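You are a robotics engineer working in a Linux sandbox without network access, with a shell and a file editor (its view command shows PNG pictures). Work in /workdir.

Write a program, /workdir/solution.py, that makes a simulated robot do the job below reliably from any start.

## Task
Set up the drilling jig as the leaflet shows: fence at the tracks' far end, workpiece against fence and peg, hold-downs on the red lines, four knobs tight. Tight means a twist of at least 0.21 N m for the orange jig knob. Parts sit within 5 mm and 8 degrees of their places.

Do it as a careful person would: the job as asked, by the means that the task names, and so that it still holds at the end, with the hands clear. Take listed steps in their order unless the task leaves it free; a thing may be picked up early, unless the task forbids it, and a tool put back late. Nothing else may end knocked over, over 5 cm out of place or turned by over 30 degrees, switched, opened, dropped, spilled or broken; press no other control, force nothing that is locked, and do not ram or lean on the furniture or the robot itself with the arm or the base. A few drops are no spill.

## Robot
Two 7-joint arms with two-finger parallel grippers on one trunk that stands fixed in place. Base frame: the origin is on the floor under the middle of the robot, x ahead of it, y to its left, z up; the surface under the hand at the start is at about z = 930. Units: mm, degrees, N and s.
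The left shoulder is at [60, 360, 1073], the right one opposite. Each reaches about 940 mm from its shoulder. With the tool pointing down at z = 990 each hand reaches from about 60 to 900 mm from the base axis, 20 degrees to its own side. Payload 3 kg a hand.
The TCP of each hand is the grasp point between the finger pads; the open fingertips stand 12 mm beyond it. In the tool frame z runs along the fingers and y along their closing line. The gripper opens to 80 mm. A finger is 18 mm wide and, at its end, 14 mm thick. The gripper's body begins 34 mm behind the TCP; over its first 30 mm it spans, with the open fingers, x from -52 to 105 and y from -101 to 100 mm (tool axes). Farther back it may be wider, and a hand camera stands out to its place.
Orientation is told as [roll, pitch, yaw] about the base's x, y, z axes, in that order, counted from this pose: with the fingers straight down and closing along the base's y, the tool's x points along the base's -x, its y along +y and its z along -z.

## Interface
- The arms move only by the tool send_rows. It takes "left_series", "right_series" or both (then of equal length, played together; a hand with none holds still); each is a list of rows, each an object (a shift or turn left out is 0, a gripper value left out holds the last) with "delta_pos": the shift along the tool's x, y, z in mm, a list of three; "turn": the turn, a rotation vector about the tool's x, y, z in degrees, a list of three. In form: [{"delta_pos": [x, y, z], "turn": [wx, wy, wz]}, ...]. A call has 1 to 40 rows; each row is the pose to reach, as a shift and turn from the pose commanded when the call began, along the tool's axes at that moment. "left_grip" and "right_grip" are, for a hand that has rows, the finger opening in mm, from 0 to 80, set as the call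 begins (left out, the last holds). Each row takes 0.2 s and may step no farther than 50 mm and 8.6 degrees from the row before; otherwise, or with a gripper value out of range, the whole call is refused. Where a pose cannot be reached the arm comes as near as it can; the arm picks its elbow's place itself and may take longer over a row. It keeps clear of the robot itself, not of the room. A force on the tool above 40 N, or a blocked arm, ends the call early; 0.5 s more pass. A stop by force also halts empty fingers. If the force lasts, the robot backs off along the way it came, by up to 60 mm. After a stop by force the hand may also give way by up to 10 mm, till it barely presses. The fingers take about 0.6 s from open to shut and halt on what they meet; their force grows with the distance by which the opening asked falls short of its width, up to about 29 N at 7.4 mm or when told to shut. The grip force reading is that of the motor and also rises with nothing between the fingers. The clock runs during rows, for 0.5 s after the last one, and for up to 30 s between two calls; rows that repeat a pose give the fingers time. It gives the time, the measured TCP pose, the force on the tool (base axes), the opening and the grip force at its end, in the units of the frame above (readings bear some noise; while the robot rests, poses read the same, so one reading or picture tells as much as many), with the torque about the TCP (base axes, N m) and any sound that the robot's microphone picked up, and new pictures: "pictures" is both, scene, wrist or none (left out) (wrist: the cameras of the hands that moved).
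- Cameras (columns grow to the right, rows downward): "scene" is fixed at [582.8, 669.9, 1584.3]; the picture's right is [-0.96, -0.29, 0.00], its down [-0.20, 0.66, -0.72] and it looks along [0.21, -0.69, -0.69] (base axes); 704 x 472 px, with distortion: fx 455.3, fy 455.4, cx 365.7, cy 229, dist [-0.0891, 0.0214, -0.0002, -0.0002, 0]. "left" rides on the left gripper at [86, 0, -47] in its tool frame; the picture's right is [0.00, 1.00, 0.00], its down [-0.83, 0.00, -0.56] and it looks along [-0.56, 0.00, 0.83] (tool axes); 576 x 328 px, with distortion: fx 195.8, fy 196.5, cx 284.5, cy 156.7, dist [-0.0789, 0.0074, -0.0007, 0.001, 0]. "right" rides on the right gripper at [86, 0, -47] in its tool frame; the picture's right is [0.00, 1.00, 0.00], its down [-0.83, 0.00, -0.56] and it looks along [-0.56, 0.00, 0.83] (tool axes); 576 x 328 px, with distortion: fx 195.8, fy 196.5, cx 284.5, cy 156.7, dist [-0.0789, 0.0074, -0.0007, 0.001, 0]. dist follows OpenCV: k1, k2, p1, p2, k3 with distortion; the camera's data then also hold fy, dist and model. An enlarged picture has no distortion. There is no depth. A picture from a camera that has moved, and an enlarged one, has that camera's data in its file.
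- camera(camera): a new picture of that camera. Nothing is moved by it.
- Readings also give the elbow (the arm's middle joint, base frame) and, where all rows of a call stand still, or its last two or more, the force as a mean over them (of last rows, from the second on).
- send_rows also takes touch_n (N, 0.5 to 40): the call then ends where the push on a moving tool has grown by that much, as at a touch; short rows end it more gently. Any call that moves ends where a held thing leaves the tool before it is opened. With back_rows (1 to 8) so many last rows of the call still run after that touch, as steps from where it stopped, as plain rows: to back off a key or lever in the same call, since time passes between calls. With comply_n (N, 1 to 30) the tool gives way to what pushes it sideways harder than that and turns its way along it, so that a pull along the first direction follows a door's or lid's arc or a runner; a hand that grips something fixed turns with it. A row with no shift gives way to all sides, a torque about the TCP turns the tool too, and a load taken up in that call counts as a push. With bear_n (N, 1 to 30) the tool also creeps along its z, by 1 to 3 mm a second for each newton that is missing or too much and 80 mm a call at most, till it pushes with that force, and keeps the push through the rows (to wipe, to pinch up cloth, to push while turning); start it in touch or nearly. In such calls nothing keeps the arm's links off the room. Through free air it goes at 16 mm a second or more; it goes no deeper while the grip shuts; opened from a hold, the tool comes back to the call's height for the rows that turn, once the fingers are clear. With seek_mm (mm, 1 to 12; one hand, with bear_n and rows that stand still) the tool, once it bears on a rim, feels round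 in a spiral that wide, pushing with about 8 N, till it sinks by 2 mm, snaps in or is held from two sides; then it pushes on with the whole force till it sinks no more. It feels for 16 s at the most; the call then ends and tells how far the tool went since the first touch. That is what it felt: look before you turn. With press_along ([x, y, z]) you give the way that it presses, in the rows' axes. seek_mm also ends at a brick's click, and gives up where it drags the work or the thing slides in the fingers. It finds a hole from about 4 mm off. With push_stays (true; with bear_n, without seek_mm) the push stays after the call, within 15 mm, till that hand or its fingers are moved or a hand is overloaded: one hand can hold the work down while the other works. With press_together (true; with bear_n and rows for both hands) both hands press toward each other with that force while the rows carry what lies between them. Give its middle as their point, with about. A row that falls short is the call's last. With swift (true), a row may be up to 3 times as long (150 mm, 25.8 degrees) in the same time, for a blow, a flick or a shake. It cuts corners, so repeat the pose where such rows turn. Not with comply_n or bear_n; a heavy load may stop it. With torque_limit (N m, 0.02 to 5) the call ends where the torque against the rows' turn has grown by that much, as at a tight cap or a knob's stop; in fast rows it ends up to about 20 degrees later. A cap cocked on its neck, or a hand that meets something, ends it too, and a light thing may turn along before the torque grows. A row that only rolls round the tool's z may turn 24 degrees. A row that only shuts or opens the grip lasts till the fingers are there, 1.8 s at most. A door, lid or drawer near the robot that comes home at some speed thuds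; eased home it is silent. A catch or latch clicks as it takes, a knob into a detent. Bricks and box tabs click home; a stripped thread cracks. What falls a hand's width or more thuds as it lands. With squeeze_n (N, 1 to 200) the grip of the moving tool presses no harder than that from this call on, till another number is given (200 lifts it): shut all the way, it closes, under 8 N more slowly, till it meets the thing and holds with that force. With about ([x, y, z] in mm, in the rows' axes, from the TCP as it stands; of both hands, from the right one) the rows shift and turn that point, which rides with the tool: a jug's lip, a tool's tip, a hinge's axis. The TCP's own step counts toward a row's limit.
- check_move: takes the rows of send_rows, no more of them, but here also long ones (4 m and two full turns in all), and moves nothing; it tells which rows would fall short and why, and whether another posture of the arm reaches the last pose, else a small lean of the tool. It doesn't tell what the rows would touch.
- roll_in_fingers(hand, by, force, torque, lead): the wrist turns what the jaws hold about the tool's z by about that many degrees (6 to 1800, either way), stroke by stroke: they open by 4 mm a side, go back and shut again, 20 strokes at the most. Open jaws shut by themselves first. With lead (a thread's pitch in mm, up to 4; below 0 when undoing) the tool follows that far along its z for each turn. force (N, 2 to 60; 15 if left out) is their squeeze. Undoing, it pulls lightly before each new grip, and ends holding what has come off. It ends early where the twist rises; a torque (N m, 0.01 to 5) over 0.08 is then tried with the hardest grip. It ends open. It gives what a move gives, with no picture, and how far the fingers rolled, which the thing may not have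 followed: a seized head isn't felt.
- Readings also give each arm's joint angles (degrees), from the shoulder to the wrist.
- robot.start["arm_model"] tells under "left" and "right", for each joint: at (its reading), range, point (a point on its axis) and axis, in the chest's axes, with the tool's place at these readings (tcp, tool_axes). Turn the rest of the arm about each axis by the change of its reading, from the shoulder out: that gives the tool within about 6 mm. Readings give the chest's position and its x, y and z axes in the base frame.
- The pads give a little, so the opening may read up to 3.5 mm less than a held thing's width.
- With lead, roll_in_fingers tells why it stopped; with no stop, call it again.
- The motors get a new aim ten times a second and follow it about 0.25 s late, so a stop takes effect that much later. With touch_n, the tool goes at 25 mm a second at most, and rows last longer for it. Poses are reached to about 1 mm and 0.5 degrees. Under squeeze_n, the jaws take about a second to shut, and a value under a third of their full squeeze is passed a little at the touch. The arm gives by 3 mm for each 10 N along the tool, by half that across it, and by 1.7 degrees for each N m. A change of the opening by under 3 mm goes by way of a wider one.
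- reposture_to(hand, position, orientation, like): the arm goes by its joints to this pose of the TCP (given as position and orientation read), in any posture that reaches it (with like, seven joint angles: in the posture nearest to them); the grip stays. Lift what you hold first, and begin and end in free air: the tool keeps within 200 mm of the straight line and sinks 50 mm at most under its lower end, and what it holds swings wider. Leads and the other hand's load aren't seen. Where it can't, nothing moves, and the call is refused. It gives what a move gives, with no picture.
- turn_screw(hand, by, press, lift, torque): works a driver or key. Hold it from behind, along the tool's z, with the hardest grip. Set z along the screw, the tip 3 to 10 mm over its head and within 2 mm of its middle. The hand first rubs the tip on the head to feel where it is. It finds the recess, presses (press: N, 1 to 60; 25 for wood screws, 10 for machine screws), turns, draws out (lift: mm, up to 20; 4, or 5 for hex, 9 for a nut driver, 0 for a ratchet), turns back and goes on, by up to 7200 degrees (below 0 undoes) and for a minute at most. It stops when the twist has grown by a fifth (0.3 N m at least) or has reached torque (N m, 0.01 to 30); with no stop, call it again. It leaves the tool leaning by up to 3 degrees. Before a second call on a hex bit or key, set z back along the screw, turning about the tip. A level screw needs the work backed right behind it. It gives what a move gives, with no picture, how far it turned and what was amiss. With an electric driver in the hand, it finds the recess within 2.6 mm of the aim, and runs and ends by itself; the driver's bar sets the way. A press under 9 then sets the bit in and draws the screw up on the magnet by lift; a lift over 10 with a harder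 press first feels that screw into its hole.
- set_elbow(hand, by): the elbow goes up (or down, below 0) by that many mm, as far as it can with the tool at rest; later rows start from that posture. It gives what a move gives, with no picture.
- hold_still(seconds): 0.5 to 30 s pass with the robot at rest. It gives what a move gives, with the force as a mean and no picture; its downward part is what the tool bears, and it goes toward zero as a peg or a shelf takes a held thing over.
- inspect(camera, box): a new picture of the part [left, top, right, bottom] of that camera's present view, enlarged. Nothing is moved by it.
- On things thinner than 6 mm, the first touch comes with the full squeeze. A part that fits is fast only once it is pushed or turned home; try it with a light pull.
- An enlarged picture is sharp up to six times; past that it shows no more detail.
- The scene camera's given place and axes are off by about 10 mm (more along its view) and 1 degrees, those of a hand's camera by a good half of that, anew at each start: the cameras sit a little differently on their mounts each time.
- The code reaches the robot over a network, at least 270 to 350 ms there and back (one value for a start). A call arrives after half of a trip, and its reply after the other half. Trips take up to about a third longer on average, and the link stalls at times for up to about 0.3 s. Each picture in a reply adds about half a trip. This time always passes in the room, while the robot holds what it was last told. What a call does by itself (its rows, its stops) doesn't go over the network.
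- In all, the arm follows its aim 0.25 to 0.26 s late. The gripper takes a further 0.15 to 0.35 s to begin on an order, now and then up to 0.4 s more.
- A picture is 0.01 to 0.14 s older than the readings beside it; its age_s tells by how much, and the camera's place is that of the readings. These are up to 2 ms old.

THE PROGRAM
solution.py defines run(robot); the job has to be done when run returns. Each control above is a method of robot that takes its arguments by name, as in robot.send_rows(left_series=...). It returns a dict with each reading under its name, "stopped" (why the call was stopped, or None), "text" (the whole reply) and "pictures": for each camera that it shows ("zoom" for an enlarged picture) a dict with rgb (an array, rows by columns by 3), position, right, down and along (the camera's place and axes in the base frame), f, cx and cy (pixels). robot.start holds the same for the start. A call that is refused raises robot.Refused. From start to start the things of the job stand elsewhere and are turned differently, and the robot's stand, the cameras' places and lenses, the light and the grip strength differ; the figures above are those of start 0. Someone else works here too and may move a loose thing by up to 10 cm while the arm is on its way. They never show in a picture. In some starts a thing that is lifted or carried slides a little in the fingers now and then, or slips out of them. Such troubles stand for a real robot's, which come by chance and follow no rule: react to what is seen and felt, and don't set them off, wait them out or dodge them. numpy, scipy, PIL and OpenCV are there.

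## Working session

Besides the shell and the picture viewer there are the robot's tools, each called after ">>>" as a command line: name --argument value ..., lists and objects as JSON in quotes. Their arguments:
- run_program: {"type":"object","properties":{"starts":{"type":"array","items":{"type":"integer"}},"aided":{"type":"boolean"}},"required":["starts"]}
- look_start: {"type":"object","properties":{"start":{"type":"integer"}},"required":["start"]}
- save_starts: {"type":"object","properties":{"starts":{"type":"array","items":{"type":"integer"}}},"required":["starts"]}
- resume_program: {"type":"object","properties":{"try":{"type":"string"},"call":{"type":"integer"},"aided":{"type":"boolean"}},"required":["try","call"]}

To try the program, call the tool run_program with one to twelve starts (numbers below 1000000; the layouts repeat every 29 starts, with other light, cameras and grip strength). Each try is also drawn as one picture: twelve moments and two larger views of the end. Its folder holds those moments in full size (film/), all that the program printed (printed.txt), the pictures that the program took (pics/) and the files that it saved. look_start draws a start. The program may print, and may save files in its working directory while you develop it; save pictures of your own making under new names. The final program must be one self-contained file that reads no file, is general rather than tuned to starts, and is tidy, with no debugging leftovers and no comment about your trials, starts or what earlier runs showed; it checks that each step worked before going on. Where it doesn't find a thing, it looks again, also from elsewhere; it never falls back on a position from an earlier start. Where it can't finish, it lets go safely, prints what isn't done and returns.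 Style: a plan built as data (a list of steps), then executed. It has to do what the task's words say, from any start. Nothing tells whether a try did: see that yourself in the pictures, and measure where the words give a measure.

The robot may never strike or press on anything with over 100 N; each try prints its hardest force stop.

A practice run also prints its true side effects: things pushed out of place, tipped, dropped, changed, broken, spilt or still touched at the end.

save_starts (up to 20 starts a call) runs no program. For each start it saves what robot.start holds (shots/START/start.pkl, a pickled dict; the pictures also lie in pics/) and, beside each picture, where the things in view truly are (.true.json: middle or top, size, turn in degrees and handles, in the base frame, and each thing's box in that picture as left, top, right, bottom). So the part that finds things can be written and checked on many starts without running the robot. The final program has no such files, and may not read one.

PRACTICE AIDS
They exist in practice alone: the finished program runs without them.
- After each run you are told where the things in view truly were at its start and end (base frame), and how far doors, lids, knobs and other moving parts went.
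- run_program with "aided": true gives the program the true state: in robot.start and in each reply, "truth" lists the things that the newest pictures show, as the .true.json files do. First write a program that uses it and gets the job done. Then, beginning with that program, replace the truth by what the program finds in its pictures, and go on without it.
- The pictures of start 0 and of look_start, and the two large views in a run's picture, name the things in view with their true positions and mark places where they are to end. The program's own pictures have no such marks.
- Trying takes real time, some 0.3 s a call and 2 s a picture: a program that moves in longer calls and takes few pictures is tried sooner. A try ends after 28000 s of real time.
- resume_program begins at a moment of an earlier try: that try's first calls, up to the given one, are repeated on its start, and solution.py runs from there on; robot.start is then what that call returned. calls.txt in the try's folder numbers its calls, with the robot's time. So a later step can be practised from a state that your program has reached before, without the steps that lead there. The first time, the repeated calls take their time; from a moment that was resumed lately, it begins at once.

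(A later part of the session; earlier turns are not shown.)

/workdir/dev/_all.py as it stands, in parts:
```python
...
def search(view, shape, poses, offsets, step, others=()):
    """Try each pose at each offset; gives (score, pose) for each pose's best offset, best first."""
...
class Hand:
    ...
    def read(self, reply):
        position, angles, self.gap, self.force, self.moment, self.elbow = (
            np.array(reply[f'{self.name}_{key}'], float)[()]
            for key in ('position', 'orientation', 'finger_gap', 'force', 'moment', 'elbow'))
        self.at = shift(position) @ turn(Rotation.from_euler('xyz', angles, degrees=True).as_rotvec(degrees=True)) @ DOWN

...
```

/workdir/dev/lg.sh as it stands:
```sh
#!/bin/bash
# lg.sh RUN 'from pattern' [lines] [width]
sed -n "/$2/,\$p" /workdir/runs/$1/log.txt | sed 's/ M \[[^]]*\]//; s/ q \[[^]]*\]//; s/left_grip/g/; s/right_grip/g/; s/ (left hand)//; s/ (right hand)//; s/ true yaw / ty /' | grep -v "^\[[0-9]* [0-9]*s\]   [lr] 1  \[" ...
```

View /workdir/pics/a.png

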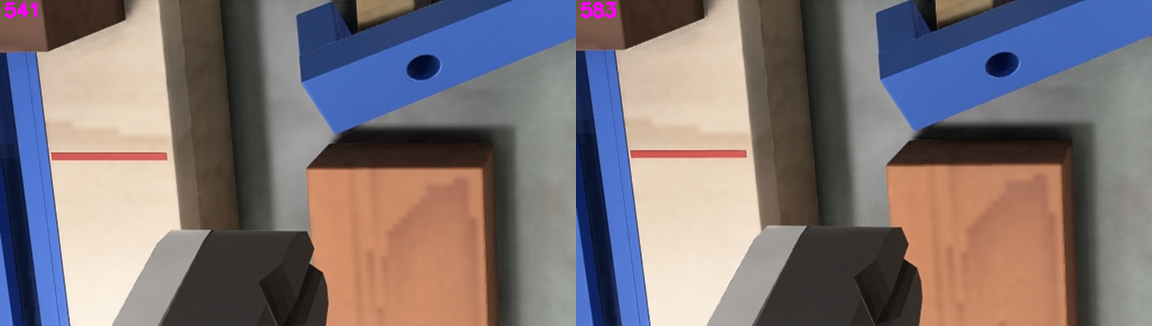

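```bash
cd /workdir; cat src/c_vision.py
```

```text
# ---------------------------------------------------------------- seeing

# Nominal place of a hand camera in its tool's frame; columns: right, down, along, position.
MOUNT = np.array([[0, -.8267, -.5627, 86], [1, 0, 0, 0], [0, -.5627, .8267, -47], [0, 0, 0, 1]])
MOUNT[:3, :3] = Rotation.from_matrix(MOUNT[:3, :3]).as_matrix()
OPPONENTS = np.float32([[1 / 3, 1, 0], [1 / 3, -1, 1], [1 / 3, 0, -1]])     # rgb to brightness and two hues
RESTING = np.array([10, 10, .03, .03, .03, 15])                             # how far a pose may be off
LEANING = np.array([10, 10, 4, 7, 7, 15])
FOUND, SURE = .42, .6                                                       # scores of a fit that is believed, or trusted
STRESS = np.float32([1, 2, 2])                                              # shadows change brightness, not hue


def sample(image, pixels):
    """Values at pixel places, between pixels too."""
    flat = pixels.reshape(len(pixels), -1, 2).astype(np.float32)
    values = cv2.remap(image, flat, None, cv2.INTER_LINEAR, borderMode=cv2.BORDER_REPLICATE)
    return values.reshape(pixels.shape[:-1] + image.shape[2:])


class View:
    """An undistorted hand-camera picture and where it was taken from."""

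    def __init__(self, picture, hand):
        self.hand, self.tool, self.gripper = hand, hand.at, gripper_shape(hand.gap)
        self.focal, self.centre = picture['f'], np.array([picture['cx'], picture['cy']]) - .5
        self.size = np.array(picture['rgb'].shape[1::-1])
        self.light = picture['rgb'].astype(np.float32) + 12
        self.colour = np.log(self.light) @ OPPONENTS
        self.maps = {}

    @property
    def camera(self):
        return self.tool @ self.hand.mount

    def project(self, points):
        """Pixels of points, and the mm that a pixel spans there."""
        seen = apply(inverse(self.camera), points)
        scale = np.maximum(seen[..., 2], 1) / self.focal
        return seen[..., :2] / scale[..., None] + self.centre, scale

    def rays(self, pixels):
        flat = (pixels - self.centre) / self.focal
        return np.c_[flat, np.ones(len(flat))] @ self.camera[:3, :3].T

    def on_level(self, pixels, z):
        rays, eye = self.rays(pixels), place_of(self.camera)
        return eye + rays * ((z - eye[2]) / np.minimum(rays[:, 2], -1e-3))[:, None]

    def shows(self, pixels):
        return ((pixels > 2) & (pixels < self.size - 3)).all(-1)

    def tone(self, name):
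        """How much each pixel looks like that material, from 0 to 1."""
        if name not in self.maps:
            start, end, width = HUES[name]
            hue = cv2.GaussianBlur(self.colour, None, .8)[..., 1:] - self.hand.cast - np.float32(start)
            run = np.float32(end) - np.float32(start)
            off = hue - np.clip(hue @ run / (run @ run), 0, 1)[..., None] * run
            self.maps[name] = 1 / (1 + (dot(off, off) / width ** 2) ** 2)
        return self.maps[name]

    def ridges(self, reduce):
        """Edge strength from 0 to 1 for eight directions, in the picture shrunk by reduce."""
        if reduce not in self.maps:
            small = cv2.resize(self.colour * STRESS, None, fx=1 / reduce, fy=1 / reduce, interpolation=cv2.INTER_AREA)
            small = cv2.GaussianBlur(small, None, .6)
            dx, dy = (cv2.Scharr(small, -1, *order) / 32 for order in ((1, 0), (0, 1)))
            xx, xy, yy = dot(dx, dx), dot(dx, dy), dot(dy, dy)
            strength = (xx + yy) / (xx + yy + .04 ** 2)
            layers = []
            for angle in np.arange(8) * np.pi / 8:
                c, s = np.cos(angle), np.sin(angle)
                share = (c * c * xx + 2 * c * s * xy + s * s * yy) / (xx + yy + 1e-9)
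                layers.append(cv2.dilate((share ** 3 * strength).astype(np.float32), np.ones((3, 3))))
            self.maps[reduce] = np.array(layers)
        return self.maps[reduce]

    def outline(self, shape, pose, others=()):
        """The shape's visible edges: points, pixels, outward normals, mm a pixel, tone on the contour."""
        eye = place_of(self.camera)
        local = place_of(inverse(pose) @ self.camera)
        point, along, first, second = np.moveaxis(shape.edges, 1, 0)
        faces = np.array([dot(first, local - point) > 0, dot(second, local - point) > 0])
        contour = faces[0] != faces[1]
        keep = np.flatnonzero(contour | (faces[0] & ~shape.smooth))
        keep = keep[~shape.crossed(local, point[keep], -999, -.3)]
        points = apply(pose, point[keep])
        pixels, scale = self.project(points)
        seen = self.shows(pixels)
        for other, where in [(self.gripper, self.tool), *others]:
            back = inverse(where)
            seen &= ~other.crossed(apply(back, eye[None])[0], apply(back, points), -999, -.8)
        keep, points, pixels, scale = keep[seen], points[seen], pixels[seen], scale[seen]
        ahead, aside = (self.project(points + .05 * v[keep] @ pose[:3, :3].T)[0] - pixels
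                        for v in (along, second if shape is TABLE else first + second))
        normals = unit(ahead)[:, ::-1] * (1, -1)
        normals *= np.where(dot(normals, aside) < 0, -1, 1)[:, None]
        free = shape is TABLE or contour[keep] & ~shape.crossed(local, point[keep], .3, 999)
        length = np.minimum(np.linalg.norm(ahead, axis=1) * scale / .05, 1)
        weight = length * np.where(free, 1, .5)
        return Outline(points, pixels, normals, scale, shape.tones[keep] * free, weight, seen.sum() / max(len(seen), 1))

    def tone_step(self, tones, inner, outer):
        """How much more of their tone the inner pixels have than the outer; 1 where there is no tone."""
        step = np.ones(inner.shape[:-1], np.float32)
        for k in set(tones) - {0}:
            image, rows = self.tone(TONES[k]), tones == k
            step[rows] = np.clip(sample(image, inner[rows]) - sample(image, outer[rows]), 0, 1)
        return step

    def match(self, outline, reach):
        """For each edge point the picture's edge within reach mm: its plane, the miss in mm, its worth."""
        half = np.maximum(reach / outline.scale, 2.5)
        steps = np.linspace(-1.3, 1.3, 53)
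        across = outline.normals[:, None]
        line = outline.pixels[:, None] + across * (half[:, None] * steps)[..., None]
        stride = half * (steps[1] - steps[0])
        tangent = across[..., ::-1] * (1, -1) * np.maximum(.5 / outline.scale, 1)[:, None, None]
        profile = sum(sample(self.light, line + k * tangent) for k in (-1, -.5, 0, .5, 1))
        profile = (profile / profile.mean(1, keepdims=True)) @ OPPONENTS * STRESS
        blur = max(1.0, .8 / np.median(stride))
        slope = np.linalg.norm(gaussian_filter1d(profile, blur, axis=1, order=1), axis=2) * blur * 2.5
        apart = across * np.maximum(.7 / outline.scale, 1.5)[:, None, None]
        step = self.tone_step(outline.tones, line - apart, line + apart)
        merit = slope * (.15 + step) * np.exp(-.5 * (steps / .8) ** 2)
        peak = np.zeros(slope.shape, bool)
        peak[:, 1:-1] = (slope[:, 1:-1] >= slope[:, 2:]) & (slope[:, 1:-1] > slope[:, :-2])
        rows, best = np.arange(len(half)), np.clip((merit * peak).argmax(1), 1, len(steps) - 2)
        left, top, right = (slope[rows, best + k] for k in (-1, 0, 1))
        fine = np.clip((left - right) / np.minimum(2 * (left - 2 * top + right), -1e-9), -1, 1)
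        found = line[rows, best] + outline.normals * (fine * stride)[:, None]
        planes = unit(np.cross(self.rays(found), self.rays(found + tangent[:, 0])))
        worth = top ** 2 / (top ** 2 + .08 ** 2) * (.3 + .7 * step[rows, best]) * peak[rows, best]
        return planes, dot(planes, outline.points - place_of(self.camera)), worth


@dataclass
class Outline:
    points: np.ndarray
    pixels: np.ndarray
    normals: np.ndarray
    scale: np.ndarray
    tones: np.ndarray
    weight: np.ndarray
    share: float    # how much of it is neither hidden by other things nor out of the picture


def pulls(view, shape, pose, reach, others):
    """One view's edges as linear equations on a shift and turn of the shape, and how well it fits."""
    outline = view.outline(shape, pose, others)
    if len(outline.points) < 8:
        return np.zeros((0, 3)), np.zeros((0, 3)), np.zeros(0), np.zeros(0), np.zeros(2)
    planes, miss, worth = view.match(outline, reach)
    blur = np.hypot(.12, .4 * outline.scale)
    weight = outline.weight * worth / (1 + (miss / np.maximum(reach / 2.5, blur)) ** 2) ** 2
    weight *= 25 / max(outline.weight.sum(), 25) / np.hypot(blur, reach / 6) ** 2
    agree = outline.weight * worth * np.exp(-.5 * (miss / (2.2 * blur)) ** 2)
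    return outline.points, planes, miss, weight, np.array([agree.sum(), outline.weight.sum()])


def slopes(points, planes, frame):
    """How the misses grow as the points shift and turn in a frame's axes."""
    turned = np.radians(np.cross(points - place_of(frame), planes))
    return np.c_[planes @ frame[:3, :3], turned @ frame[:3, :3]]


def moved(frame, step):
    return frame @ shift(step[:3]) @ turn(step[3:])


def fit(views, shape, pose, spread, reaches, others=(), frame=None):
    """Fit a shape's pose to the views; gives the pose and its score from 0 to 1.

    spread holds how far it is likely to be off, along and about the axes of frame.
    """
    frame = shift(apply(pose, shape.corners).mean(0)) if frame is None else frame
    held, total, stiffness = inverse(frame) @ pose, np.zeros(6), np.diag(1 / np.square(spread))
    for reach in reaches:
        normal, pull, score = stiffness.copy(), stiffness @ total, np.array([0, 1e-9])
        for view in views:
            points, planes, miss, weight, agree = pulls(view, shape, frame @ held, reach, others)
            rows = slopes(points, planes, frame)
            normal += rows.T @ (rows * weight[:, None])
            pull += rows.T @ (miss * weight)
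            score += agree
        step = -np.linalg.solve(normal, pull)
        frame, total = moved(frame, step), total + step
    return frame @ held, score[0] / score[1]


def search(view, shape, poses, offsets, step, others=()):
    """Try each pose at each offset; gives (score, pose) for each pose's best offset, best first."""
    scale = view.project(place_of(poses[0])[None])[1][0]
    reduce = max(1, round(step / scale * .8) / 2)
    ridges, results = view.ridges(reduce), []
    for pose in poses:
        outline = view.outline(shape, pose, others)
        if len(outline.points) < 12:
            continue
        some = slice(None, None, len(outline.points) // 70 + 1)
        pixels = view.project(outline.points[some, None] + offsets)[0]
        normals, weight = outline.normals[some, None], outline.weight[some]
        layer = np.round(heading(normals) / 22.5).astype(int) % 8
        u, v = np.moveaxis(np.clip((pixels + .5) / reduce, 0, np.array(ridges.shape[:0:-1]) - 1).astype(int), 2, 0)
        apart = normals * max(step, 2) / scale
        tone = view.tone_step(outline.tones[some], pixels - apart, pixels + apart)
        scores = weight @ (ridges[layer, v, u] * (.3 + .7 * tone) * view.shows(pixels)) / (weight.sum() + 3)
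        results.append((scores.max(), shift(offsets[scores.argmax()]) @ pose))
    return sorted(results, key=lambda result: -result[0])


def calibrate_roughly(views, table):
    """Shift the table and one camera's mount so that the places where its views show the table agree."""
    rows, misses = [], []
    for view in views:
        _, pose = search(view, TABLE, [table], grid(span(27, 3), span(27, 3), span(18, 6)), 3)[0]
        pose, _ = fit([view], TABLE, pose, (10, 10, 10, 1, 1, 2), (6, 4, 3, 2, 1.2))
        rows.append(np.c_[X, Y, -view.camera[:3, :3]])
        misses.append(place_of(pose) - place_of(table))
    step = np.linalg.lstsq(np.concatenate(rows), np.concatenate(misses), rcond=None)[0]
    views[0].hand.mount = views[0].hand.mount @ shift(step[2:])
    return shift(*step[:2], 0) @ table


def calibrate(views, table):
    """Fit the level table's pose and the mount of the camera that saw it; gives the pose and the views' scores."""
    hand, total = views[0].hand, np.zeros(12)
    stiffness = np.diag(1 / np.square([50, 50, .02, .02, .02, 5, 10, 10, 15, .7, .7, .7]))
    for reach in (5, 4, 3, 2, 1.2, 1, 1):
        normal, pull, scores = stiffness.copy(), stiffness @ total, []
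        for view in views:
            points, planes, miss, weight, agree = pulls(view, TABLE, table, reach, ())
            rows = np.c_[slopes(points, planes, table), -slopes(points, planes, view.camera)]
            normal += rows.T @ (rows * 4 * weight[:, None])
            pull += rows.T @ (miss * 4 * weight)
            scores.append(agree[0] / max(agree[1], 1))
        step = -np.linalg.solve(normal, pull)
        table, hand.mount, total = moved(table, step[:6]), moved(hand.mount, step[6:]), total + step
    return table, scores


def locate(kind, views, centre, radius, ground, others):
    """The best-fitting pose of a part that lies within radius of centre, and its score."""
    shape, step = KINDS[kind].shape, max(2.0, radius / 7)
    levels = ground.levels(centre, radius + 15)
    sight = centre - place_of(views[0].camera)

    def rest_on(pose, level):
        """The pose moved along the line of sight till it rests on the level."""
        return shift(sight / sight[2] * (level - apply(pose, shape.corners)[:, 2].min())) @ pose

    def best_of(rests, tries, apart):
        poses = [shift(centre) @ turn(Z * yaw) @ rest @ shift(-shape.middle) for rest, yaws in rests for yaw in yaws]
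        poses, starts = [rest_on(pose, np.mean(levels)) for pose in poses], []
        for _, pose in search(views[0], shape, poses, grid(span(radius, step), span(radius, step), [0]), step, others):
            if len(starts) < tries and all(distance(pose, other)[1] > apart for other in starts):
                starts.append(pose)
        fits = [lay(kind, views, rest_on(pose, level), step, ground, others) for pose in starts for level in levels]
        return max(fits, key=lambda result: result[1], default=(None, 0))

    pose, score = best_of(KINDS[kind].rests, 5, 22)
    if FOUND / 3 < score < SURE and len(views) == 1:
        leaning, odds = best_of(KINDS[kind].leanings, 12, 15)
        if odds > max(score, FOUND) + .07:
            return leaning, odds
    return pose, score


def coloured(view, kind, pose):
    """Whether the upper side of a part at that pose has its colour, from 0 to 1."""
    shape = KINDS[kind].shape
    inside = apply(pose, np.concatenate([.6 * block + .4 * block.mean(0) for block in shape.blocks]))
    upper = inside[inside[:, 2] >= (inside[:, 2].min() + inside[:, 2].max()) / 2]
    return min(sample(view.tone(KINDS[kind].tone), view.project(upper)[0]).mean() / .1, 1)


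def lay(kind, views, pose, slack, ground, others):
    """Fit a lying part; it is let lean only if that fits clearly better, and it must rest on something."""
    shape, reaches = KINDS[kind].shape, np.geomspace(2 * slack, .7, 6)
    flat = fit(views, shape, pose, RESTING, reaches, others)
    free = fit(views, shape, flat[0], LEANING, np.r_[reaches, .7], others)
    shown = min(views[0].outline(shape, flat[0], others).share / .7, 1) * coloured(views[0], kind, flat[0])
    rated = [(pose, score * shown - doubt - .15 * (abs(ground.gap(shape, pose)) > 3.5))
             for (pose, score), doubt in ((flat, 0), (free, KINDS[kind].doubt))]
    return max(rated, key=lambda result: result[1])


def blobs(view, kind, hidden, ground):
    """Middles of the patches of a kind's colour that the known shapes don't explain, largest first."""
    shape, eye = KINDS[kind].shape, place_of(view.camera)
    mask = (view.tone(KINDS[kind].tone) > .5).astype(np.uint8)
    for other, pose in hidden:
        for block in other.blocks:
            pixels = np.clip(view.project(apply(pose, block))[0], -5000, 5000)
            hull = cv2.convexHull(pixels.round().astype(np.int32))
            cv2.fillConvexPoly(mask, hull, 0)
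            cv2.polylines(mask, [hull], True, 0, 4)
    mask = cv2.morphologyEx(mask, cv2.MORPH_OPEN, np.ones((2, 2), np.uint8))
    mask = cv2.morphologyEx(mask, cv2.MORPH_CLOSE, np.ones((5, 5), np.uint8))
    places, side = [], np.prod(np.sort(np.ptp(shape.corners, axis=0))[:2])
    for left, top, width, height, area in sorted(cv2.connectedComponentsWithStats(mask)[2][1:], key=lambda s: -s[4]):
        place = ground.hit(eye, view.rays(np.array([[left + width / 2, top + height / 2]]) - .5)[0], 10)
        if place is not None and .15 < area * view.project(place[None])[1][0] ** 2 / side < 25:
            places.append(place)
    return places
```

```bash
cd /workdir; for s in 129 119; do echo == $s; grep -a "fence" runs/025_start$s/log.txt | grep -a "relocate\|locate fence\|PICK\|PUSH\|TROUBLE" | cut -c1-150 | head -$([ $s = 129 ] && echo 3 || echo 22); done; echo; sed -n '1,/STEP 0/p' runs/025_start124/log.txt | grep -a "locate bolt" | cut -c1-130; cat dev/ls.py
```

```text
== 129
[55 69s] locate fence [55] 0.81 [756.8 230.1 957.9] yaw 90.8 tilt 0.0 ERR [-0.2  0.1 -0.1] true yaw 1.0 tilt 0
[56 69s] locate fence [56] -0.14 [ 710.9 -165.2  958.2] yaw 79.0 tilt 0.0 ERR [ -46.1 -395.2    0.2] true yaw 1.0 tilt 0
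[62 80s] locate fence [62] 0.10 [ 685.8 -316.1  958.2] yaw 42.6 tilt 0.0 ERR [ -71.2 -546.1    0.2] true yaw 1.0 tilt 0
== 119
[55 74s] locate fence [55] 0.65 [714.8 296.9 958.3] yaw 90.1 tilt 0.0 ERR [-0.2 -0.1  0.3] true yaw 0.0 tilt 0
[212 382s] locate fence [212] 0.85 [737.4 276.9 958.4] yaw 89.0 tilt 0.0 ERR [-0.6  0.9  0.4] true yaw -1.0 tilt 0
[212 382s] locate fence [212, 55] 0.50 [737.4 276.9 958.4] yaw 89.0 tilt 0.0 ERR [-0.6  0.9  0.4] true yaw -1.0 tilt 0
[217 388s] locate fence [217] 0.69 [724.5 276.9 958.3] yaw 88.9 tilt 0.0 ERR [-13.5   0.9   0.3] true yaw -1.0 tilt 0
[219 388s] relocate True fence 0.69 [737.4 276.6 958.3] yaw 88.9 tilt 0.0 ERR [-0.6  0.6  0.3] true yaw -1.0 tilt 0
[230 410s] locate fence [230] 0.55 [728.1 276.1 958.3] yaw 89.0 tilt 0.0 ERR [-9.9  0.1  0.3] true yaw -1.0 tilt 0
[230 410s] locate fence [230, 217] 0.61 [728.  276.7 958.3] yaw 88.8 tilt 0.0 ERR [-10.    0.7   0.3] true yaw -1.0 tilt 0
[232 410s] relocate True fence 0.55 [738.  275.9 958.3] yaw 89.0 tilt 0.0 ERR [ 0.  -0.1  0.3] true yaw -1.0 tilt 0
[232 410s] PUSH fence [ 1.   -0.02  0.  ] 70.0
[242 438s] locate fence [242] 0.60 [759.1 275.9 958.3] yaw 88.9 tilt 0.0 ERR [ 9.1 -0.1  0.3] true yaw -1.0 tilt 0
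[244 438s] relocate True fence 0.60 [749.4 276.1 958.3] yaw 88.9 tilt 0.0 ERR [-0.6  0.1  0.3] true yaw -1.0 tilt 0
[244 438s] PUSH fence [ 1.   -0.02  0.  ] 45.0
[253 461s] locate fence [253] 0.65 [762.7 275.6 958.3] yaw 89.0 tilt 0.0 ERR [ 9.7 -0.4  0.3] true yaw -1.0 tilt 0
[255 461s] relocate True fence 0.65 [752.6 275.8 958.3] yaw 89.0 tilt 0.0 ERR [-0.4 -0.2  0.3] true yaw -1.0 tilt 0
[255 461s] PUSH fence [ 1.   -0.02  0.  ] 45.0
[264 480s] locate fence [264] 0.69 [745.7 275.9 958.3] yaw 88.8 tilt 0.0 ERR [-17.3   0.9   0.3] true yaw -1.0 tilt 0
[266 480s] relocate True fence 0.69 [762.2 275.5 958.3] yaw 88.8 tilt 0.0 ERR [-0.8  0.5  0.3] true yaw -1.0 tilt 0
[266 480s] PUSH fence [ 1.   -0.02  0.  ] 30.0
[271 492s] TROUBLE there is no fence that can be taken
[295 531s] locate fence [295] 0.54 [765.3 274.7 958.3] yaw 88.8 tilt 0.0 ERR [-9.7 -0.3  0.3] true yaw -1.0 tilt 0
[297 531s] relocate True fence 0.54 [775.1 274.7 958.3] yaw 88.8 tilt 0.0 ERR [ 0.1 -0.3  0.3] true yaw -1.0 tilt 0
[297 531s] PUSH fence [ 1.   -0.02  0.  ] 30.0

[61 70s] locate bolt [61] 0.68 [861.5  77.7 965.9] yaw 162.1 tilt 0.0 ERR [ 0.5 -0.3 -1.1] true yaw -108.0 tilt 0
[70 88s] locate bolt [70] 0.27 [ 713.5 -199.1  950.4] yaw 0.5 tilt 101.0 ERR [-147.5 -277.1  -16.6] true yaw -108.0 tilt 0
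[71 88s] locate bolt [71] 0.44 [ 727.2 -164.6  970.5] yaw 85.5 tilt 101.0 ERR [-133.8 -242.6    3.5] true yaw -108.0 tilt 0
[72 88s] locate bolt [72] 0.01 [ 780.7 -212.5  971.3] yaw -69.4 tilt 101.0 ERR [ -80.3 -290.5    4.3] true yaw -108.0 tilt 0
[86 129s] locate bolt [86] 0.29 [312.7  27.6 938.4] yaw -78.6 tilt 101.0 ERR [-359.3 -405.4  -16.6] true yaw 22.0 tilt 0
[87 129s] locate bolt [87] 0.25 [300.6 -30.5 937.2] yaw -171.5 tilt 98.0 ERR [-560.4 -108.5  -29.8] true yaw -108.0 tilt 0
[93 146s] locate bolt [93] 0.12 [376.5 441.  937.2] yaw 90.5 tilt 98.0 ERR [-295.5    8.   -17.8] true yaw 22.0 tilt 0
[94 146s] locate bolt [94] 0.21 [611.4 164.6 986.4] yaw -173.8 tilt 101.0 ERR [-103.6 -230.4   19.4] true yaw 85.0 tilt 0
[95 146s] locate bolt [95] 0.66 [792.3 375.2 966. ] yaw 13.1 tilt 0.0 ERR [ 0.3 -0.8 -1. ] true yaw -76.0 tilt 0
[96 146s] locate bolt [96] 0.27 [707.  174.2 985.2] yaw -178.9 tilt 98.0 ERR [-154.    96.2   18.2] true yaw -108.0 tilt 0
[102 160s] locate bolt [102] 0.01 [ 761.3  123.  1001.9] yaw 90.0 tilt 0.0 ERR [-99.7  45.   34.9] true yaw -108.0 tilt 0
[103 160s] locate bolt [103] 0.22 [595.1 415.3 949.3] yaw 92.1 tilt 98.0 ERR [-76.9 -17.7  -5.7] true yaw 22.0 tilt 0
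[104 160s] locate bolt [104] 0.18 [766.1 171.3 986.3] yaw -115.4 tilt 101.0 ERR [-94.9  93.3  19.3] true yaw -108.0 tilt 0
[110 173s] locate bolt [110] 0.00 [ 680.6  148.9 1002. ] yaw 112.1 tilt 0.0 ERR [-180.4   70.9   35. ] true yaw -108.0 tilt 0
[111 173s] locate bolt [111] 0.24 [780.2 213.  986.3] yaw 88.1 tilt 101.0 ERR [-80.8 135.   19.3] true yaw -108.0 tilt 0
[117 183s] locate bolt [117] 0.70 [715. 395. 966.] yaw -6.4 tilt 0.0 ERR [-0. -0. -1.] true yaw 85.0 tilt 0
[118 183s] locate bolt [118] 0.09 [788.5  55.  986.3] yaw 100.6 tilt 101.0 ERR [-72.5 -23.   19.3] true yaw -108.0 tilt 0
import re,glob,sys,numpy as np,collections
D=collections.defaultdict(list)
for f in sorted(sum((glob.glob(f'/workdir/runs/{a}*/log.txt') for a in sys.argv[1:]),[])):
    for l in open(f):
        m=re.match(r'\[(\d+) \d+s\] locate (\w+) \[(\d+)\] ([-\d.]+) \[(.*?)\] yaw (\S+) tilt (\S+) ERR \[(.*?)\] true yaw (\S+) tilt (\S+)',l)
        if m:
            e=np.linalg.norm(np.array(m[8].split(),float)); t=float(m[7]); tt=float(m[10])
            dt=min(abs(t-tt),abs(180-t-tt) if m[2] in('peg','fence','work') else 999)
            D[m[2]].append((float(m[4]),e,dt,f.split('/')[-2],m[3],t,tt))
for k,v in D.items():
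    good=np.array([x[0] for x in v if x[1]<4.5 and x[2]<14]); bad=[x for x in v if not(x[1]<4.5 and x[2]<14)]
    print(k,len(good),'good pct 1,5,25,50',np.percentile(good,[1,5,25,50]).round(2),'bad',len(bad),'bad>.42:',sum(x[0]>.42 for x in bad))
    print('   ',[(x[3][1:3]+'_'+x[3][9:],x[4],x[0],round(x[1]),round(x[5]),round(x[6])) for x in sorted(bad,reverse=True) if x[0]>.42][:14])
```

```bash
cd /workdir; dev/lg.sh 025_start124 'STEP 14 ' 260 170 | grep -av "^\[[0-9]* [0-9]*s\]   [lr] [0-9]" | grep -av "refit\|set_elbow\|reposture\|load before\|locate hold \[[0-9]*, " | head -48; dev/lg.sh 025_start140 'STEP 12 ' 60 170 | grep -av "^\[[0-9]* [0-9]*s\]   [lr] [0-9]" | grep -av "refit\|set_elbow\|reposture\|load before" | head -14
```

```text
[781 1547s] === STEP 14 right hold-down
[785 1552s] measure True bolt 784 0.75 [729.7 -60.2 991.5] yaw -28.2 tilt 0.0 ERR [-0.3 -0.2 -0.5] ty -90.0 tilt 0 rel [  19.25 -100.82  -10.5 ]
[790 1565s] locate hold [790] 0.76 [ 764.2 -184.5  954.5] yaw -70.7 tilt 33.2 ERR [0.2 0.5 0.5] ty 109.0 tilt 34
[790 1565s] relocate True hold 0.76 [ 764.4 -184.6  954.7] yaw -70.6 tilt 33.6 ERR [0.4 0.4 0.7] ty 109.0 tilt 34
[791 1565s] PICK hold right cost 6.9 lean 13>0 final True tcp [32.  0. 35.]
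[794 1573s] confirm hold [ 764.4 -184.8  954.7] yaw -70.7 tilt 33.6 ERR [0.4 0.2 0.7] ty 109.0 tilt 34
[801 1587s] load hold slid [ 0.  0.  0.  0. -0.  0.] [ 729.6  -50.3 1026.6] yaw 89.5 tilt 0.1 ERR [ 4.6 -0.3 -1.4] ty -90.0 tilt 31
[806 1594s] lower left 22.2
[808 1595s] load hold slid [ 0.  0.  0.  0.  0. -0.] [ 728.5  -52.6 1018.9] yaw 90.1 tilt 0.4 ERR [ 5.5 -0.6 -1.1] ty -90.0 tilt 31
[813 1603s] lower left 13.7
[815 1604s] load hold slid [ 0.  0.  0. -0. -0.  0.] [ 729.9  -49.2 1018. ] yaw 89.6 tilt 0.5 ERR [ 4.9 -0.2 -2. ] ty -90.0 tilt 32
[820 1613s] lower left 12.6
[822 1614s] load hold slid [ 0.  0.  0. -0. -0.  0.] [ 730.1  -52.2 1018.2] yaw 90.1 tilt 0.3 ERR [ 5.1 -0.2 -1.8] ty -90.0 tilt 32
[825 1621s] lower left 12.8
[827 1622s] load hold slid [ 0. -0. -0. -0. -0.  0.] [ 729.4  -51.6 1018.6] yaw 90.1 tilt 0.0 ERR [ 5.4  0.4 -2.4] ty -90.0 tilt 33
[829 1628s] lower left 11.2
[831 1630s] load hold slid [ 0.  0.  0. -0. -0.  0.] [ 729.5  -50.6 1019.4] yaw 90.1 tilt 0.0 ERR [ 5.5  0.4 -2.6] ty -90.0 tilt 34
[835 1637s] lower left 12.7
[837 1638s] load hold slid [ 0. -0.  0. -0. -0.  0.] [ 730.1  -51.5 1019.1] yaw 90.1 tilt 0.0 ERR [ 5.1  1.5 -3.9] ty -90.0 tilt 36
[842 1647s] lower left 12.1
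[844 1649s] load hold slid [ 0.  0.  0. -0.  0.  0.] [ 729.7  -49.3 1019.2] yaw 90.2 tilt 0.3 ERR [ 5.7  0.7 -3.8] ty -89.0 tilt 36
[847 1656s] lower left 10.2
[849 1657s] load hold slid [ 0.  0. -0. -0. -0. -0.] [ 730.4  -55.2 1017.7] yaw 90.2 tilt 0.2 ERR [ 5.4  0.8 -4.3] ty -89.0 tilt 37
[854 1666s] lower left 9.3
[856 1668s] load hold slid [ 0.  0. -0.  0. -0.  0.] [ 727.7  -49.4 1018.8] yaw 89.9 tilt 0.0 ERR [ 5.7  0.6 -4.2] ty -90.0 tilt 37
[859 1674s] lower left 11.7
[861 1676s] load hold slid [ 0.  0.  0.  0. -0. -0.] [ 731.   -53.2 1019.6] yaw 89.9 tilt 0.4 ERR [ 6.   0.8 -4.4] ty -90.0 tilt 37
[866 1685s] lower left 11.6
[868 1686s] load hold slid [ 0.  0. -0. -0. -0.  0.] [ 731.9  -49.7 1018.5] yaw 89.9 tilt 0.2 ERR [ 5.9  0.3 -4.5] ty -90.0 tilt 37
[873 1696s] lower left 12.0
[874 1697s] TROUBLE the hold does not go down into its place
[878 1709s] lower left 1.0
[879 1710s] released
[884 1715s] measure True bolt 883 0.78 [723.6 -60.3 991.5] yaw -30.1 tilt 0.0 ERR [-0.4 -0.3 -0.5] ty -90.0 tilt 0 rel [  13.19 -100.68  -10.5 ]
[887 1719s] locate hold [887] 0.77 [ 764.5 -184.7  954.8] yaw -70.5 tilt 33.8 ERR [-0.5 -0.7  0.8] ty 110.0 tilt 34
[887 1719s] relocate True hold 0.77 [ 764.5 -184.7  954.8] yaw -70.5 tilt 33.8 ERR [-0.5 -0.7  0.8] ty 110.0 tilt 34
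[888 1719s] PICK hold right cost 10.0 lean 4>10 final True tcp [-25.22   0.    34.89]
[891 1725s] confirm hold [ 764.5 -184.5  954.8] yaw -70.6 tilt 33.8 ERR [-0.5 -0.5  0.8] ty 110.0 tilt 34
[898 1738s] load hold slid [-0.  0. -0.  0.  0.  0.] [ 723.2  -50.3 1024.5] yaw 89.9 tilt 0.3 ERR [ 3.2  0.7 -2.5] ty -90.0 tilt 14
[903 1749s] lower left 3.8
[905 1751s] load hold slid [ 0. -0.  0.  0.  0.  0.] [ 723.8  -52.6 1018.3] yaw 89.9 tilt 0.2 ERR [ 2.8 -0.6 -3.7] ty -90.0 tilt 13
[910 1761s] lower left 2.8
[912 1765s] released
[917 1770s] measure True hold 916 0.67 [722.7 -49.4 994. ] yaw 89.1 tilt 0.0 ERR [-0.3 -0.4 -0. ] ty -91.0 tilt 0 rel [ 11.71 -98.4    0.  ]
[917 1770s] TROUBLE it sits off its place
[928 1789s] table [710.7  40.1 960. ] yaw 0.0 tilt 0.0 ERR [-0.3  0.1  0. ] ty -90.0 tilt 0
[932 1794s] measure True bolt 931 0.81 [723.4 -59.6 991.5] yaw -29.9 tilt 0.0 ERR [ 0.4 -0.6 -0.5] ty -90.0 tilt 0 rel [ 13.03 -99.71 -10.5 ]
[935 1798s] locate hold [935] 0.70 [723.4 -49.4 994.7] yaw 89.1 tilt 0.3 ERR [ 0.4 -0.4  0.7] ty -91.0 tilt 0
[504 1007s] === STEP 12 workpiece
[513 1025s] locate work [513] 0.75 [ 674.1 -196.5  953.4] yaw 88.9 tilt 0.6 ERR [-0.9  0.5  1.4] ty -1.0 tilt 0
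[513 1025s] locate work [513, 58] 0.41 [ 675.  -195.9  951.9] yaw 88.9 tilt 0.0 ERR [-0.   1.1 -0.1] ty -1.0 tilt 0
[516 1030s] locate work [516] 0.80 [ 674.2 -196.5  953.4] yaw 88.8 tilt 0.7 ERR [-0.8  0.5  1.4] ty -1.0 tilt 0
[516 1030s] relocate True work 0.80 [ 674.2 -196.5  953.4] yaw 88.8 tilt 0.7 ERR [-0.8  0.5  1.4] ty -1.0 tilt 0
[516 1030s] TROUBLE no hand gets at it
[522 1040s] locate work [522] 0.81 [ 674.1 -196.8  953.3] yaw 88.7 tilt 0.7 ERR [-0.9  0.2  1.3] ty -1.0 tilt 0
[522 1040s] locate work [522, 516] 0.79 [ 674.2 -196.7  953.3] yaw 88.8 tilt 0.7 ERR [-0.8  0.3  1.3] ty -1.0 tilt 0
[522 1040s] relocate True work 0.81 [ 674.2 -196.7  953.3] yaw 88.8 tilt 0.7 ERR [-0.8  0.3  1.3] ty -1.0 tilt 0
[522 1040s] PUSH work [-1.    0.02  0.  ] 70.0
[533 1065s] locate work [533] 0.77 [ 605.4 -195.6  953.4] yaw 88.8 tilt 0.7 ERR [-0.6  0.4  1.4] ty -1.0 tilt 0
[533 1065s] relocate True work 0.77 [ 605.4 -195.6  953.4] yaw 88.8 tilt 0.7 ERR [-0.6  0.4  1.4] ty -1.0 tilt 0
[534 1065s] PICK work right cost 6.0 lean 1>0 final True tcp [ 0. 40. 16.]
[537 1069s] confirm work [ 605.2 -195.5  953.4] yaw 88.9 tilt 0.7 ERR [-0.8  0.5  1.4] ty -1.0 tilt 0
```

```bash
cd /workdir; cat > dev/hs.py <<'E'
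import re,glob,sys
for f in sorted(sum((glob.glob(f'/workdir/runs/{a}*/log.txt') for a in sys.argv[1:]),[])):
    L=open(f,errors='ignore').read().split('\n')
    for i,l in enumerate(L):
        if 'PICK hold' in l:
            tcp=re.search(r'tcp (.*)',l)[1]; fin='final True' in l
            c=next((x for x in L[i:i+12] if 'confirm' in x),None)
            g=next((x for x in L[i:i+20] if "_grip': 0.0}" in x),None)
            ld=next((x for x in L[i:i+30] if 'load hold slid' in x),None)
            if not(c and g and ld): continue
            t0=float(re.search(r'tilt (\S+)',c)[1]); gap=float(re.search(r' g (\S+) q',g)[1]); m=re.search(r'tilt (\S+) ERR \[(.*?)\] true yaw \S+ tilt (\S+)',ld)
            if m and (abs(t0-16)>3 or abs(float(m[1])-float(m[3]))>3): print(f.split('/')[-2],l.split()[0],'t0',t0,'gap',gap,'est',m[1],'true',m[3],'err',m[2],tcp,fin)
E
python3 dev/hs.py 022 023 024 025
```

```text
022_start29 [577 t0 89.0 gap 11.9 est 90.2 true 90 err -0.4  0.2  0.4 [31.3  -9.29 25.8 ] False
022_start29 [593 t0 90.0 gap 23.8 est 0.1 true 0 err -0.1 -0.4  0.3 [19.5  0.  28.4] True
022_start33 [508 t0 90.5 gap 11.6 est 90.0 true 90 err  0.7 -0.5  0.4 [ 0.  -7.  25.8] False
022_start33 [526 t0 88.4 gap 11.8 est 90.1 true 90 err  0.3 -0.1  0.9 [15.63 -9.73 25.8 ] False
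022_start33 [541 t0 90.0 gap 23.5 est 90.0 true 90 err  0.2  0.5 -0.7 [ 7.5   0.   31.86] False
022_start37 [528 t0 0.0 gap 24.0 est 16.4 true 16 err -0.5 -0.1 -0.4 [ 2.5  0.  28.4] False
022_start37 [574 t0 33.6 gap 11.5 est 90.4 true 90 err -0.9 -0.4  0.6 [32.  0. 35.] True
022_start37 [587 t0 88.8 gap 11.7 est 90.4 true 90 err -0.9 -0.4  0.6 [32.5   5.36 25.8 ] False
022_start37 [605 t0 90.6 gap 23.5 est 15.8 true 17 err 0.1 0.8 0.3 [ 8.5   0.   31.16] False
022_start39 [619 t0 90.1 gap 11.8 est 89.9 true 90 err -0.3  0.7  0.4 [28.   7.  25.8] False
022_start39 [656 t0 92.1 gap 12.1 est 90.1 true 90 err -0.   0.   0.4 [29.63  9.73 25.8 ] False
022_start39 [673 t0 90.0 gap 23.9 est 15.9 true 16 err -0.   0.   0.5 [ 5.93  0.   28.1 ] False
022_start42 [74 t0 0.6 gap 23.5 est 16.0 true 16 err -0.3  0.2  1.5 [30.78  0.   34.89] True
023_start72 [619 t0 0.5 gap 23.9 est 16.4 true 16 err -0.5 -0.8  0.5 [-25.5   0.   28.4] False
023_start72 [672 t0 6.4 gap 23.7 est 0.2 true 0 err  0.  -0.2  0.8 [18.   0.  28.8] True
023_start77 [559 t0 20.2 gap 23.7 est 16.1 true 12 err -0.2  1.8 -2.  [ 2.5  0.  28.4] False
023_start77 [612 t0 19.4 gap 23.7 est 0.5 true 1 err -0.6  0.4  1.2 [-24.52   0.    28.75] True
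023_start83 [607 t0 6.6 gap 23.4 est 16.0 true 16 err  0.5  0.7 -1.1 [-24.52   0.    28.75] False
023_start84 [671 t0 7.1 gap 23.7 est 0.3 true 1 err -0.2 -0.7 -0.1 [-24.    0.   28.8] True
024_start102 [753 t0 90.0 gap 12.0 est 90.2 true 90 err -0.3  0.3  0.6 [28.   3.  25.8] False
024_start102 [778 t0 87.6 gap 11.9 est 90.1 true 91 err -0.2 -0.3 -0.9 [ 0.   7.  25.8] False
024_start102 [800 t0 85.7 gap 11.5 est 90.0 true 90 err 0.3 0.6 0.3 [13.92  9.86 25.8 ] False
024_start102 [817 t0 90.0 gap 23.9 est 0.0 true 0 err -0.  -0.2  0.3 [19.93  0.   28.1 ] True
024_start103 [854 t0 12.0 gap 23.8 est 16.0 true 20 err -0.6  1.   2.3 [-22.5   0.   28.4] False
024_start104 [637 t0 6.5 gap 23.6 est 0.2 true 0 err 0.6 0.  0.8 [-24.    0.   28.8] True
024_start108 [677 t0 0.7 gap 23.5 est 15.9 true 17 err 0.  0.1 1.2 [-25.22   0.    34.89] False
024_start108 [734 t0 6.9 gap 23.8 est 0.4 true 1 err -0.6  0.4 -2.1 [-24.    0.   28.8] True
024_start109 [793 t0 25.2 gap 23.6 est 9.0 true 9 err  0.   1.3 -0.3 [-24.52   0.    28.75] True
024_start114 [820 t0 90.0 gap 11.6 est 89.9 true 90 err 0.1 0.9 0.6 [27.92  9.86 25.8 ] False
024_start114 [839 t0 90.2 gap 11.9 est 90.0 true 90 err -0.3 -0.1  1.1 [31.  -0.  25.8] False
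024_start114 [858 t0 90.0 gap 23.7 est 0.5 true 0 err -0.2 -0.  -1.4 [22.5   0.   31.16] True
024_start114 [889 t0 0.0 gap 23.8 est 0.1 true 0 err  0.2  0.2 -0.5 [-24.    0.   28.8] True
024_start93 [691 t0 12.0 gap 23.3 est 4.1 true 4 err  0.4 -0.5  0.3 [18.52  0.   28.75] True
024_start94 [576 t0 0.2 gap 23.6 est 15.8 true 16 err 0.3 0.3 0.9 [-24.    0.   28.8] False
024_start98 [615 t0 9.7 gap 23.7 est 16.2 true 8 err -0.7 -1.3  7.7 [ 3.48  0.   28.75] False
024_start98 [646 t0 0.2 gap 23.9 est 16.2 true 16 err 0.5 0.3 1.3 [-24.    0.   28.8] False
024_start98 [697 t0 6.8 gap 23.9 est 0.3 true 1 err  0.1  0.2 -0.  [-24.    0.   28.8] True
024_start99 [686 t0 90.5 gap 12.1 est 89.7 true 90 err  0.1 -0.1  1.4 [ 0.  -7.  25.8] False
024_start99 [708 t0 89.5 gap 11.8 est 90.1 true 90 err -0.9  0.7  0.7 [33.36 -4.5  25.8 ] False
024_start99 [731 t0 90.0 gap 23.5 est 16.2 true 16 err  0.2  0.  -0.3 [ 5.5  0.  28.4] False
024_start99 [790 t0 2.7 gap 23.9 est 16.3 true 16 err  0.  -0.1  1.6 [-22.5   0.   28.4] False
025_start116 [629 t0 88.6 gap 11.7 est 90.3 true 91 err -0.1  0.4 -0.4 [28.  -7.  25.8] False
025_start116 [649 t0 87.6 gap 11.9 est 90.1 true 90 err -1.1  1.1 -0.4 [29.63 -9.73 25.8 ] False
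025_start116 [667 t0 90.0 gap 11.7 est 89.6 true 90 err 0.1 0.5 0.2 [31.  -0.  25.8] False
025_start116 [687 t0 90.0 gap 23.8 est 0.3 true 1 err  0.6  0.2 -0.3 [22.5   0.   31.16] True
025_start120 [588 t0 90.0 gap 11.8 est 89.9 true 90 err  0.4  0.  -0.1 [-5.  -8.5 25.8] False
025_start120 [609 t0 88.2 gap 11.7 est 90.2 true 90 err 1.9 1.3 0.5 [33.36 -4.5  25.8 ] False
025_start120 [631 t0 90.0 gap 23.7 est 15.8 true 16 err -0.1  0.5  0.3 [22.5   0.   31.16] False
025_start124 [734 t0 0.3 gap 23.8 est 15.5 true 16 err  0.4 -0.1  1.2 [ 2.07  0.   28.1 ] False
025_start124 [791 t0 33.6 gap 25.6 est 0.1 true 31 err  4.6 -0.3 -1.4 [32.  0. 35.] True
025_start124 [888 t0 33.8 gap 24.3 est 0.3 true 14 err  3.2  0.7 -2.5 [-25.22   0.    34.89] True
025_start124 [936 t0 0.0 gap 23.6 est 0.1 true 0 err -0.  -0.1 -0.1 [ 5.22  0.   32.69] True
025_start126 [674 t0 90.0 gap 11.7 est 89.9 true 90 err -0.1  0.5  0.2 [14.   3.  25.8] False
025_start126 [697 t0 88.8 gap 11.8 est 89.8 true 90 err  1.5 -0.5  0.2 [13.92  9.86 25.8 ] False
025_start126 [719 t0 90.0 gap 23.7 est 0.3 true 1 err -0.  -0.4 -0.1 [22.5   0.   31.16] True
025_start129 [102 t0 0.4 gap 23.2 est 16.1 true 16 err  0.5 -0.4  0.3 [ 4.  0. 35.] True
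025_start130 [643 t0 0.0 gap 23.9 est 16.0 true 16 err -0.2 -0.5  0.8 [-12.3    0.    27.73] False
025_start130 [704 t0 6.1 gap 23.7 est 0.2 true 1 err -0.1 -0.1 -0.7 [18.   0.  28.8] True
025_start137 [599 t0 6.4 gap 23.3 est 16.0 true 16 err 0.6 0.2 0.8 [-10.52   0.    28.75] False
025_start137 [653 t0 0.6 gap 23.2 est 0.4 true 1 err 0.3 0.3 0.2 [-24.    0.   28.8] True
```

```bash
cd /workdir; python3 dev/ls.py 023 024 025 | cut -c1-700; cat dev/build.py dev/ed.py dev/tails/steps.py
```

```text
fence 79 good pct 1,5,25,50 [0.59 0.61 0.66 0.74] bad 101 bad>.42: 29
    [('25_119', '307', 0.72, 5, 0, 0), ('25_129', '255', 0.7, 10, 0, 0), ('25_119', '318', 0.7, 7, 1, 0), ('25_119', '264', 0.69, 17, 0, 0), ('25_119', '217', 0.69, 14, 0, 0), ('25_129', '266', 0.66, 18, 0, 0), ('24_102', '273', 0.66, 10, 0, 0), ('25_129', '243', 0.66, 9, 0, 0), ('25_119', '253', 0.65, 10, 0, 0), ('25_119', '242', 0.6, 9, 0, 0), ('24_102', '268', 0.59, 44, 0, 0), ('25_119', '230', 0.55, 10, 0, 0), ('25_129', '365', 0.54, 10, 0, 0), ('25_119', '295', 0.54, 10, 0, 0)]
work 75 good pct 1,5,25,50 [0.51 0.52 0.61 0.76] bad 33 bad>.42: 1
    [('24_98', '56', 0.63, 426, 40, 0)]
hold 197 good pct 1,5,25,50 [0.51 0.58 0.67 0.74] bad 14 bad>.42: 10
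    [('25_119', '62', 0.73, 22, 21, 16), ('25_119', '69', 0.64, 7, 11, 16), ('24_107', '65', 0.62, 23, 36, 16), ('23_78', '64', 0.58, 25, 35, 16), ('24_98', '614', 0.51, 8, 10, 0), ('23_78', '71', 0.5, 22, 15, 16), ('24_93', '690', 0.49, 6, 11, 16), ('25_117', '61', 0.47, 11, 31, 16), ('24_104', '57', 0.46, 6, 24, 16), ('24_107', '72', 0.43, 21, 13, 16)]
knob 327 good pct 1,5,25,50 [0.5  0.63 0.76 0.83] bad 39 bad>.42: 9
    [('23_80', '760', 0.48, 3, 104, 56), ('23_80', '1148', 0.48, 2, 97, 56), ('23_80', '922', 0.47, 4, 0, 56), ('23_80', '979', 0.47, 3, 97, 56), ('23_80', '1007', 0.46, 4, 0, 56), ('23_80', '867', 0.45, 4, 0, 56), ('23_80', '1091', 0.45, 4, 0, 56), ('23_80', '1063', 0.44, 3, 95, 56), ('23_80', '879', 0.44, 1, 90, 56)]
bolt 334 good pct 1,5,25,50 [0.46 0.57 0.67 0.71] bad 108 bad>.42: 19
    [('24_93', '62', 0.61, 431, 130, 0), ('24_104', '184', 0.61, 5, 0, 0), ('24_103', '59', 0.58, 20, 0, 0), ('23_83', '66', 0.57, 217, 98, 0), ('25_137', '89', 0.55, 10, 1, 0), ('25_137', '81', 0.53, 18, 101, 0), ('24_107', '67', 0.5, 308, 101, 0), ('23_85', '70', 0.47, 293, 101, 0), ('23_77', '68', 0.46, 456, 101, 0), ('25_140', '70', 0.46, 447, 101, 0), ('25_124', '541', 0.46, 127, 101, 0), ('25_124', '583', 0.46, 127, 101, 0), ('25_129', '84', 0.46, 19, 98, 0), ('23_83', '65', 0.45, 218, 101, 0)]
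peg 82 good pct 1,5,25,50 [0.52 0.55 0.64 0.7 ] bad 10 bad>.42: 4
    [('24_108', '91', 0.64, 15, 0, 0), ('25_120', '92', 0.62, 10, 0, 0), ('25_137', '93', 0.59, 10, 6, 0), ('25_119', '84', 0.5, 10, 35, 0)]
import sys,glob
s=''.join(open(f).read() for f in sorted(glob.glob('/workdir/src/[a-z]_*.py')))
if len(sys.argv)>1:
    s+=open('/workdir/dev/hooks.py').read()+'\n'+open(f'/workdir/dev/tails/{sys.argv[1]}.py').read()
    for kv in sys.argv[2:]: s+='\n'+kv+'\n'
compile(s,'solution.py','exec'); open('/workdir/solution.py','w').write(s); print(len(s.splitlines()),'lines')
def sub(f,a,b,n=1):
    f='/workdir/'+f; s=open(f).read(); assert s.count(a)>=1,(f,a); assert n==0 or s.count(a)==n,(f,a,s.count(a)); open(f,'w').write(s.replace(a,b))
def cut(f,a,b,new):
    f='/workdir/'+f; s=open(f).read(); i=s.index(a); j=s.index(b,i) if b else len(s); open(f,'w').write(s[:i]+new+s[j:])
A,B,C,D,E,F,G,H,I,J=['src/'+x+'.py' for x in('a_geometry','b_parts','c_vision','d_room','e_hand','f_cell','g_plan','h_skills','i_jobs','j_run')]
FROM, FIRST, LAST, STATE = None, 0, 17, None
def run(robot):
    global R
    R = Rec(robot); done = []
    try:
        if FROM:
            cell, R.n = restore(R, f'/workdir/runs/{FROM}/state{FIRST if STATE is None else STATE}.pkl')
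        else:
            cell = Cell(R); persist(cell, 'calibration', cell.calibrate_cameras); persist(cell, 'survey', cell.survey); dump(cell, 'state0.pkl')
        for k in range(FIRST, LAST):
            R.say('=== STEP', k, PLAN[k].name)
            persist(cell, PLAN[k].name, PLAN[k].job(cell, PLAN[k]).do); dump(cell, f'state{k+1}.pkl'); done.append((k + 1, R.n))
        park(cell)
    except Exception:
        R.say(traceback.format_exc()); print(traceback.format_exc()[-250:])
    R.say('DONE', done); print(done[-1:], round(time.time()-R.t0))
```

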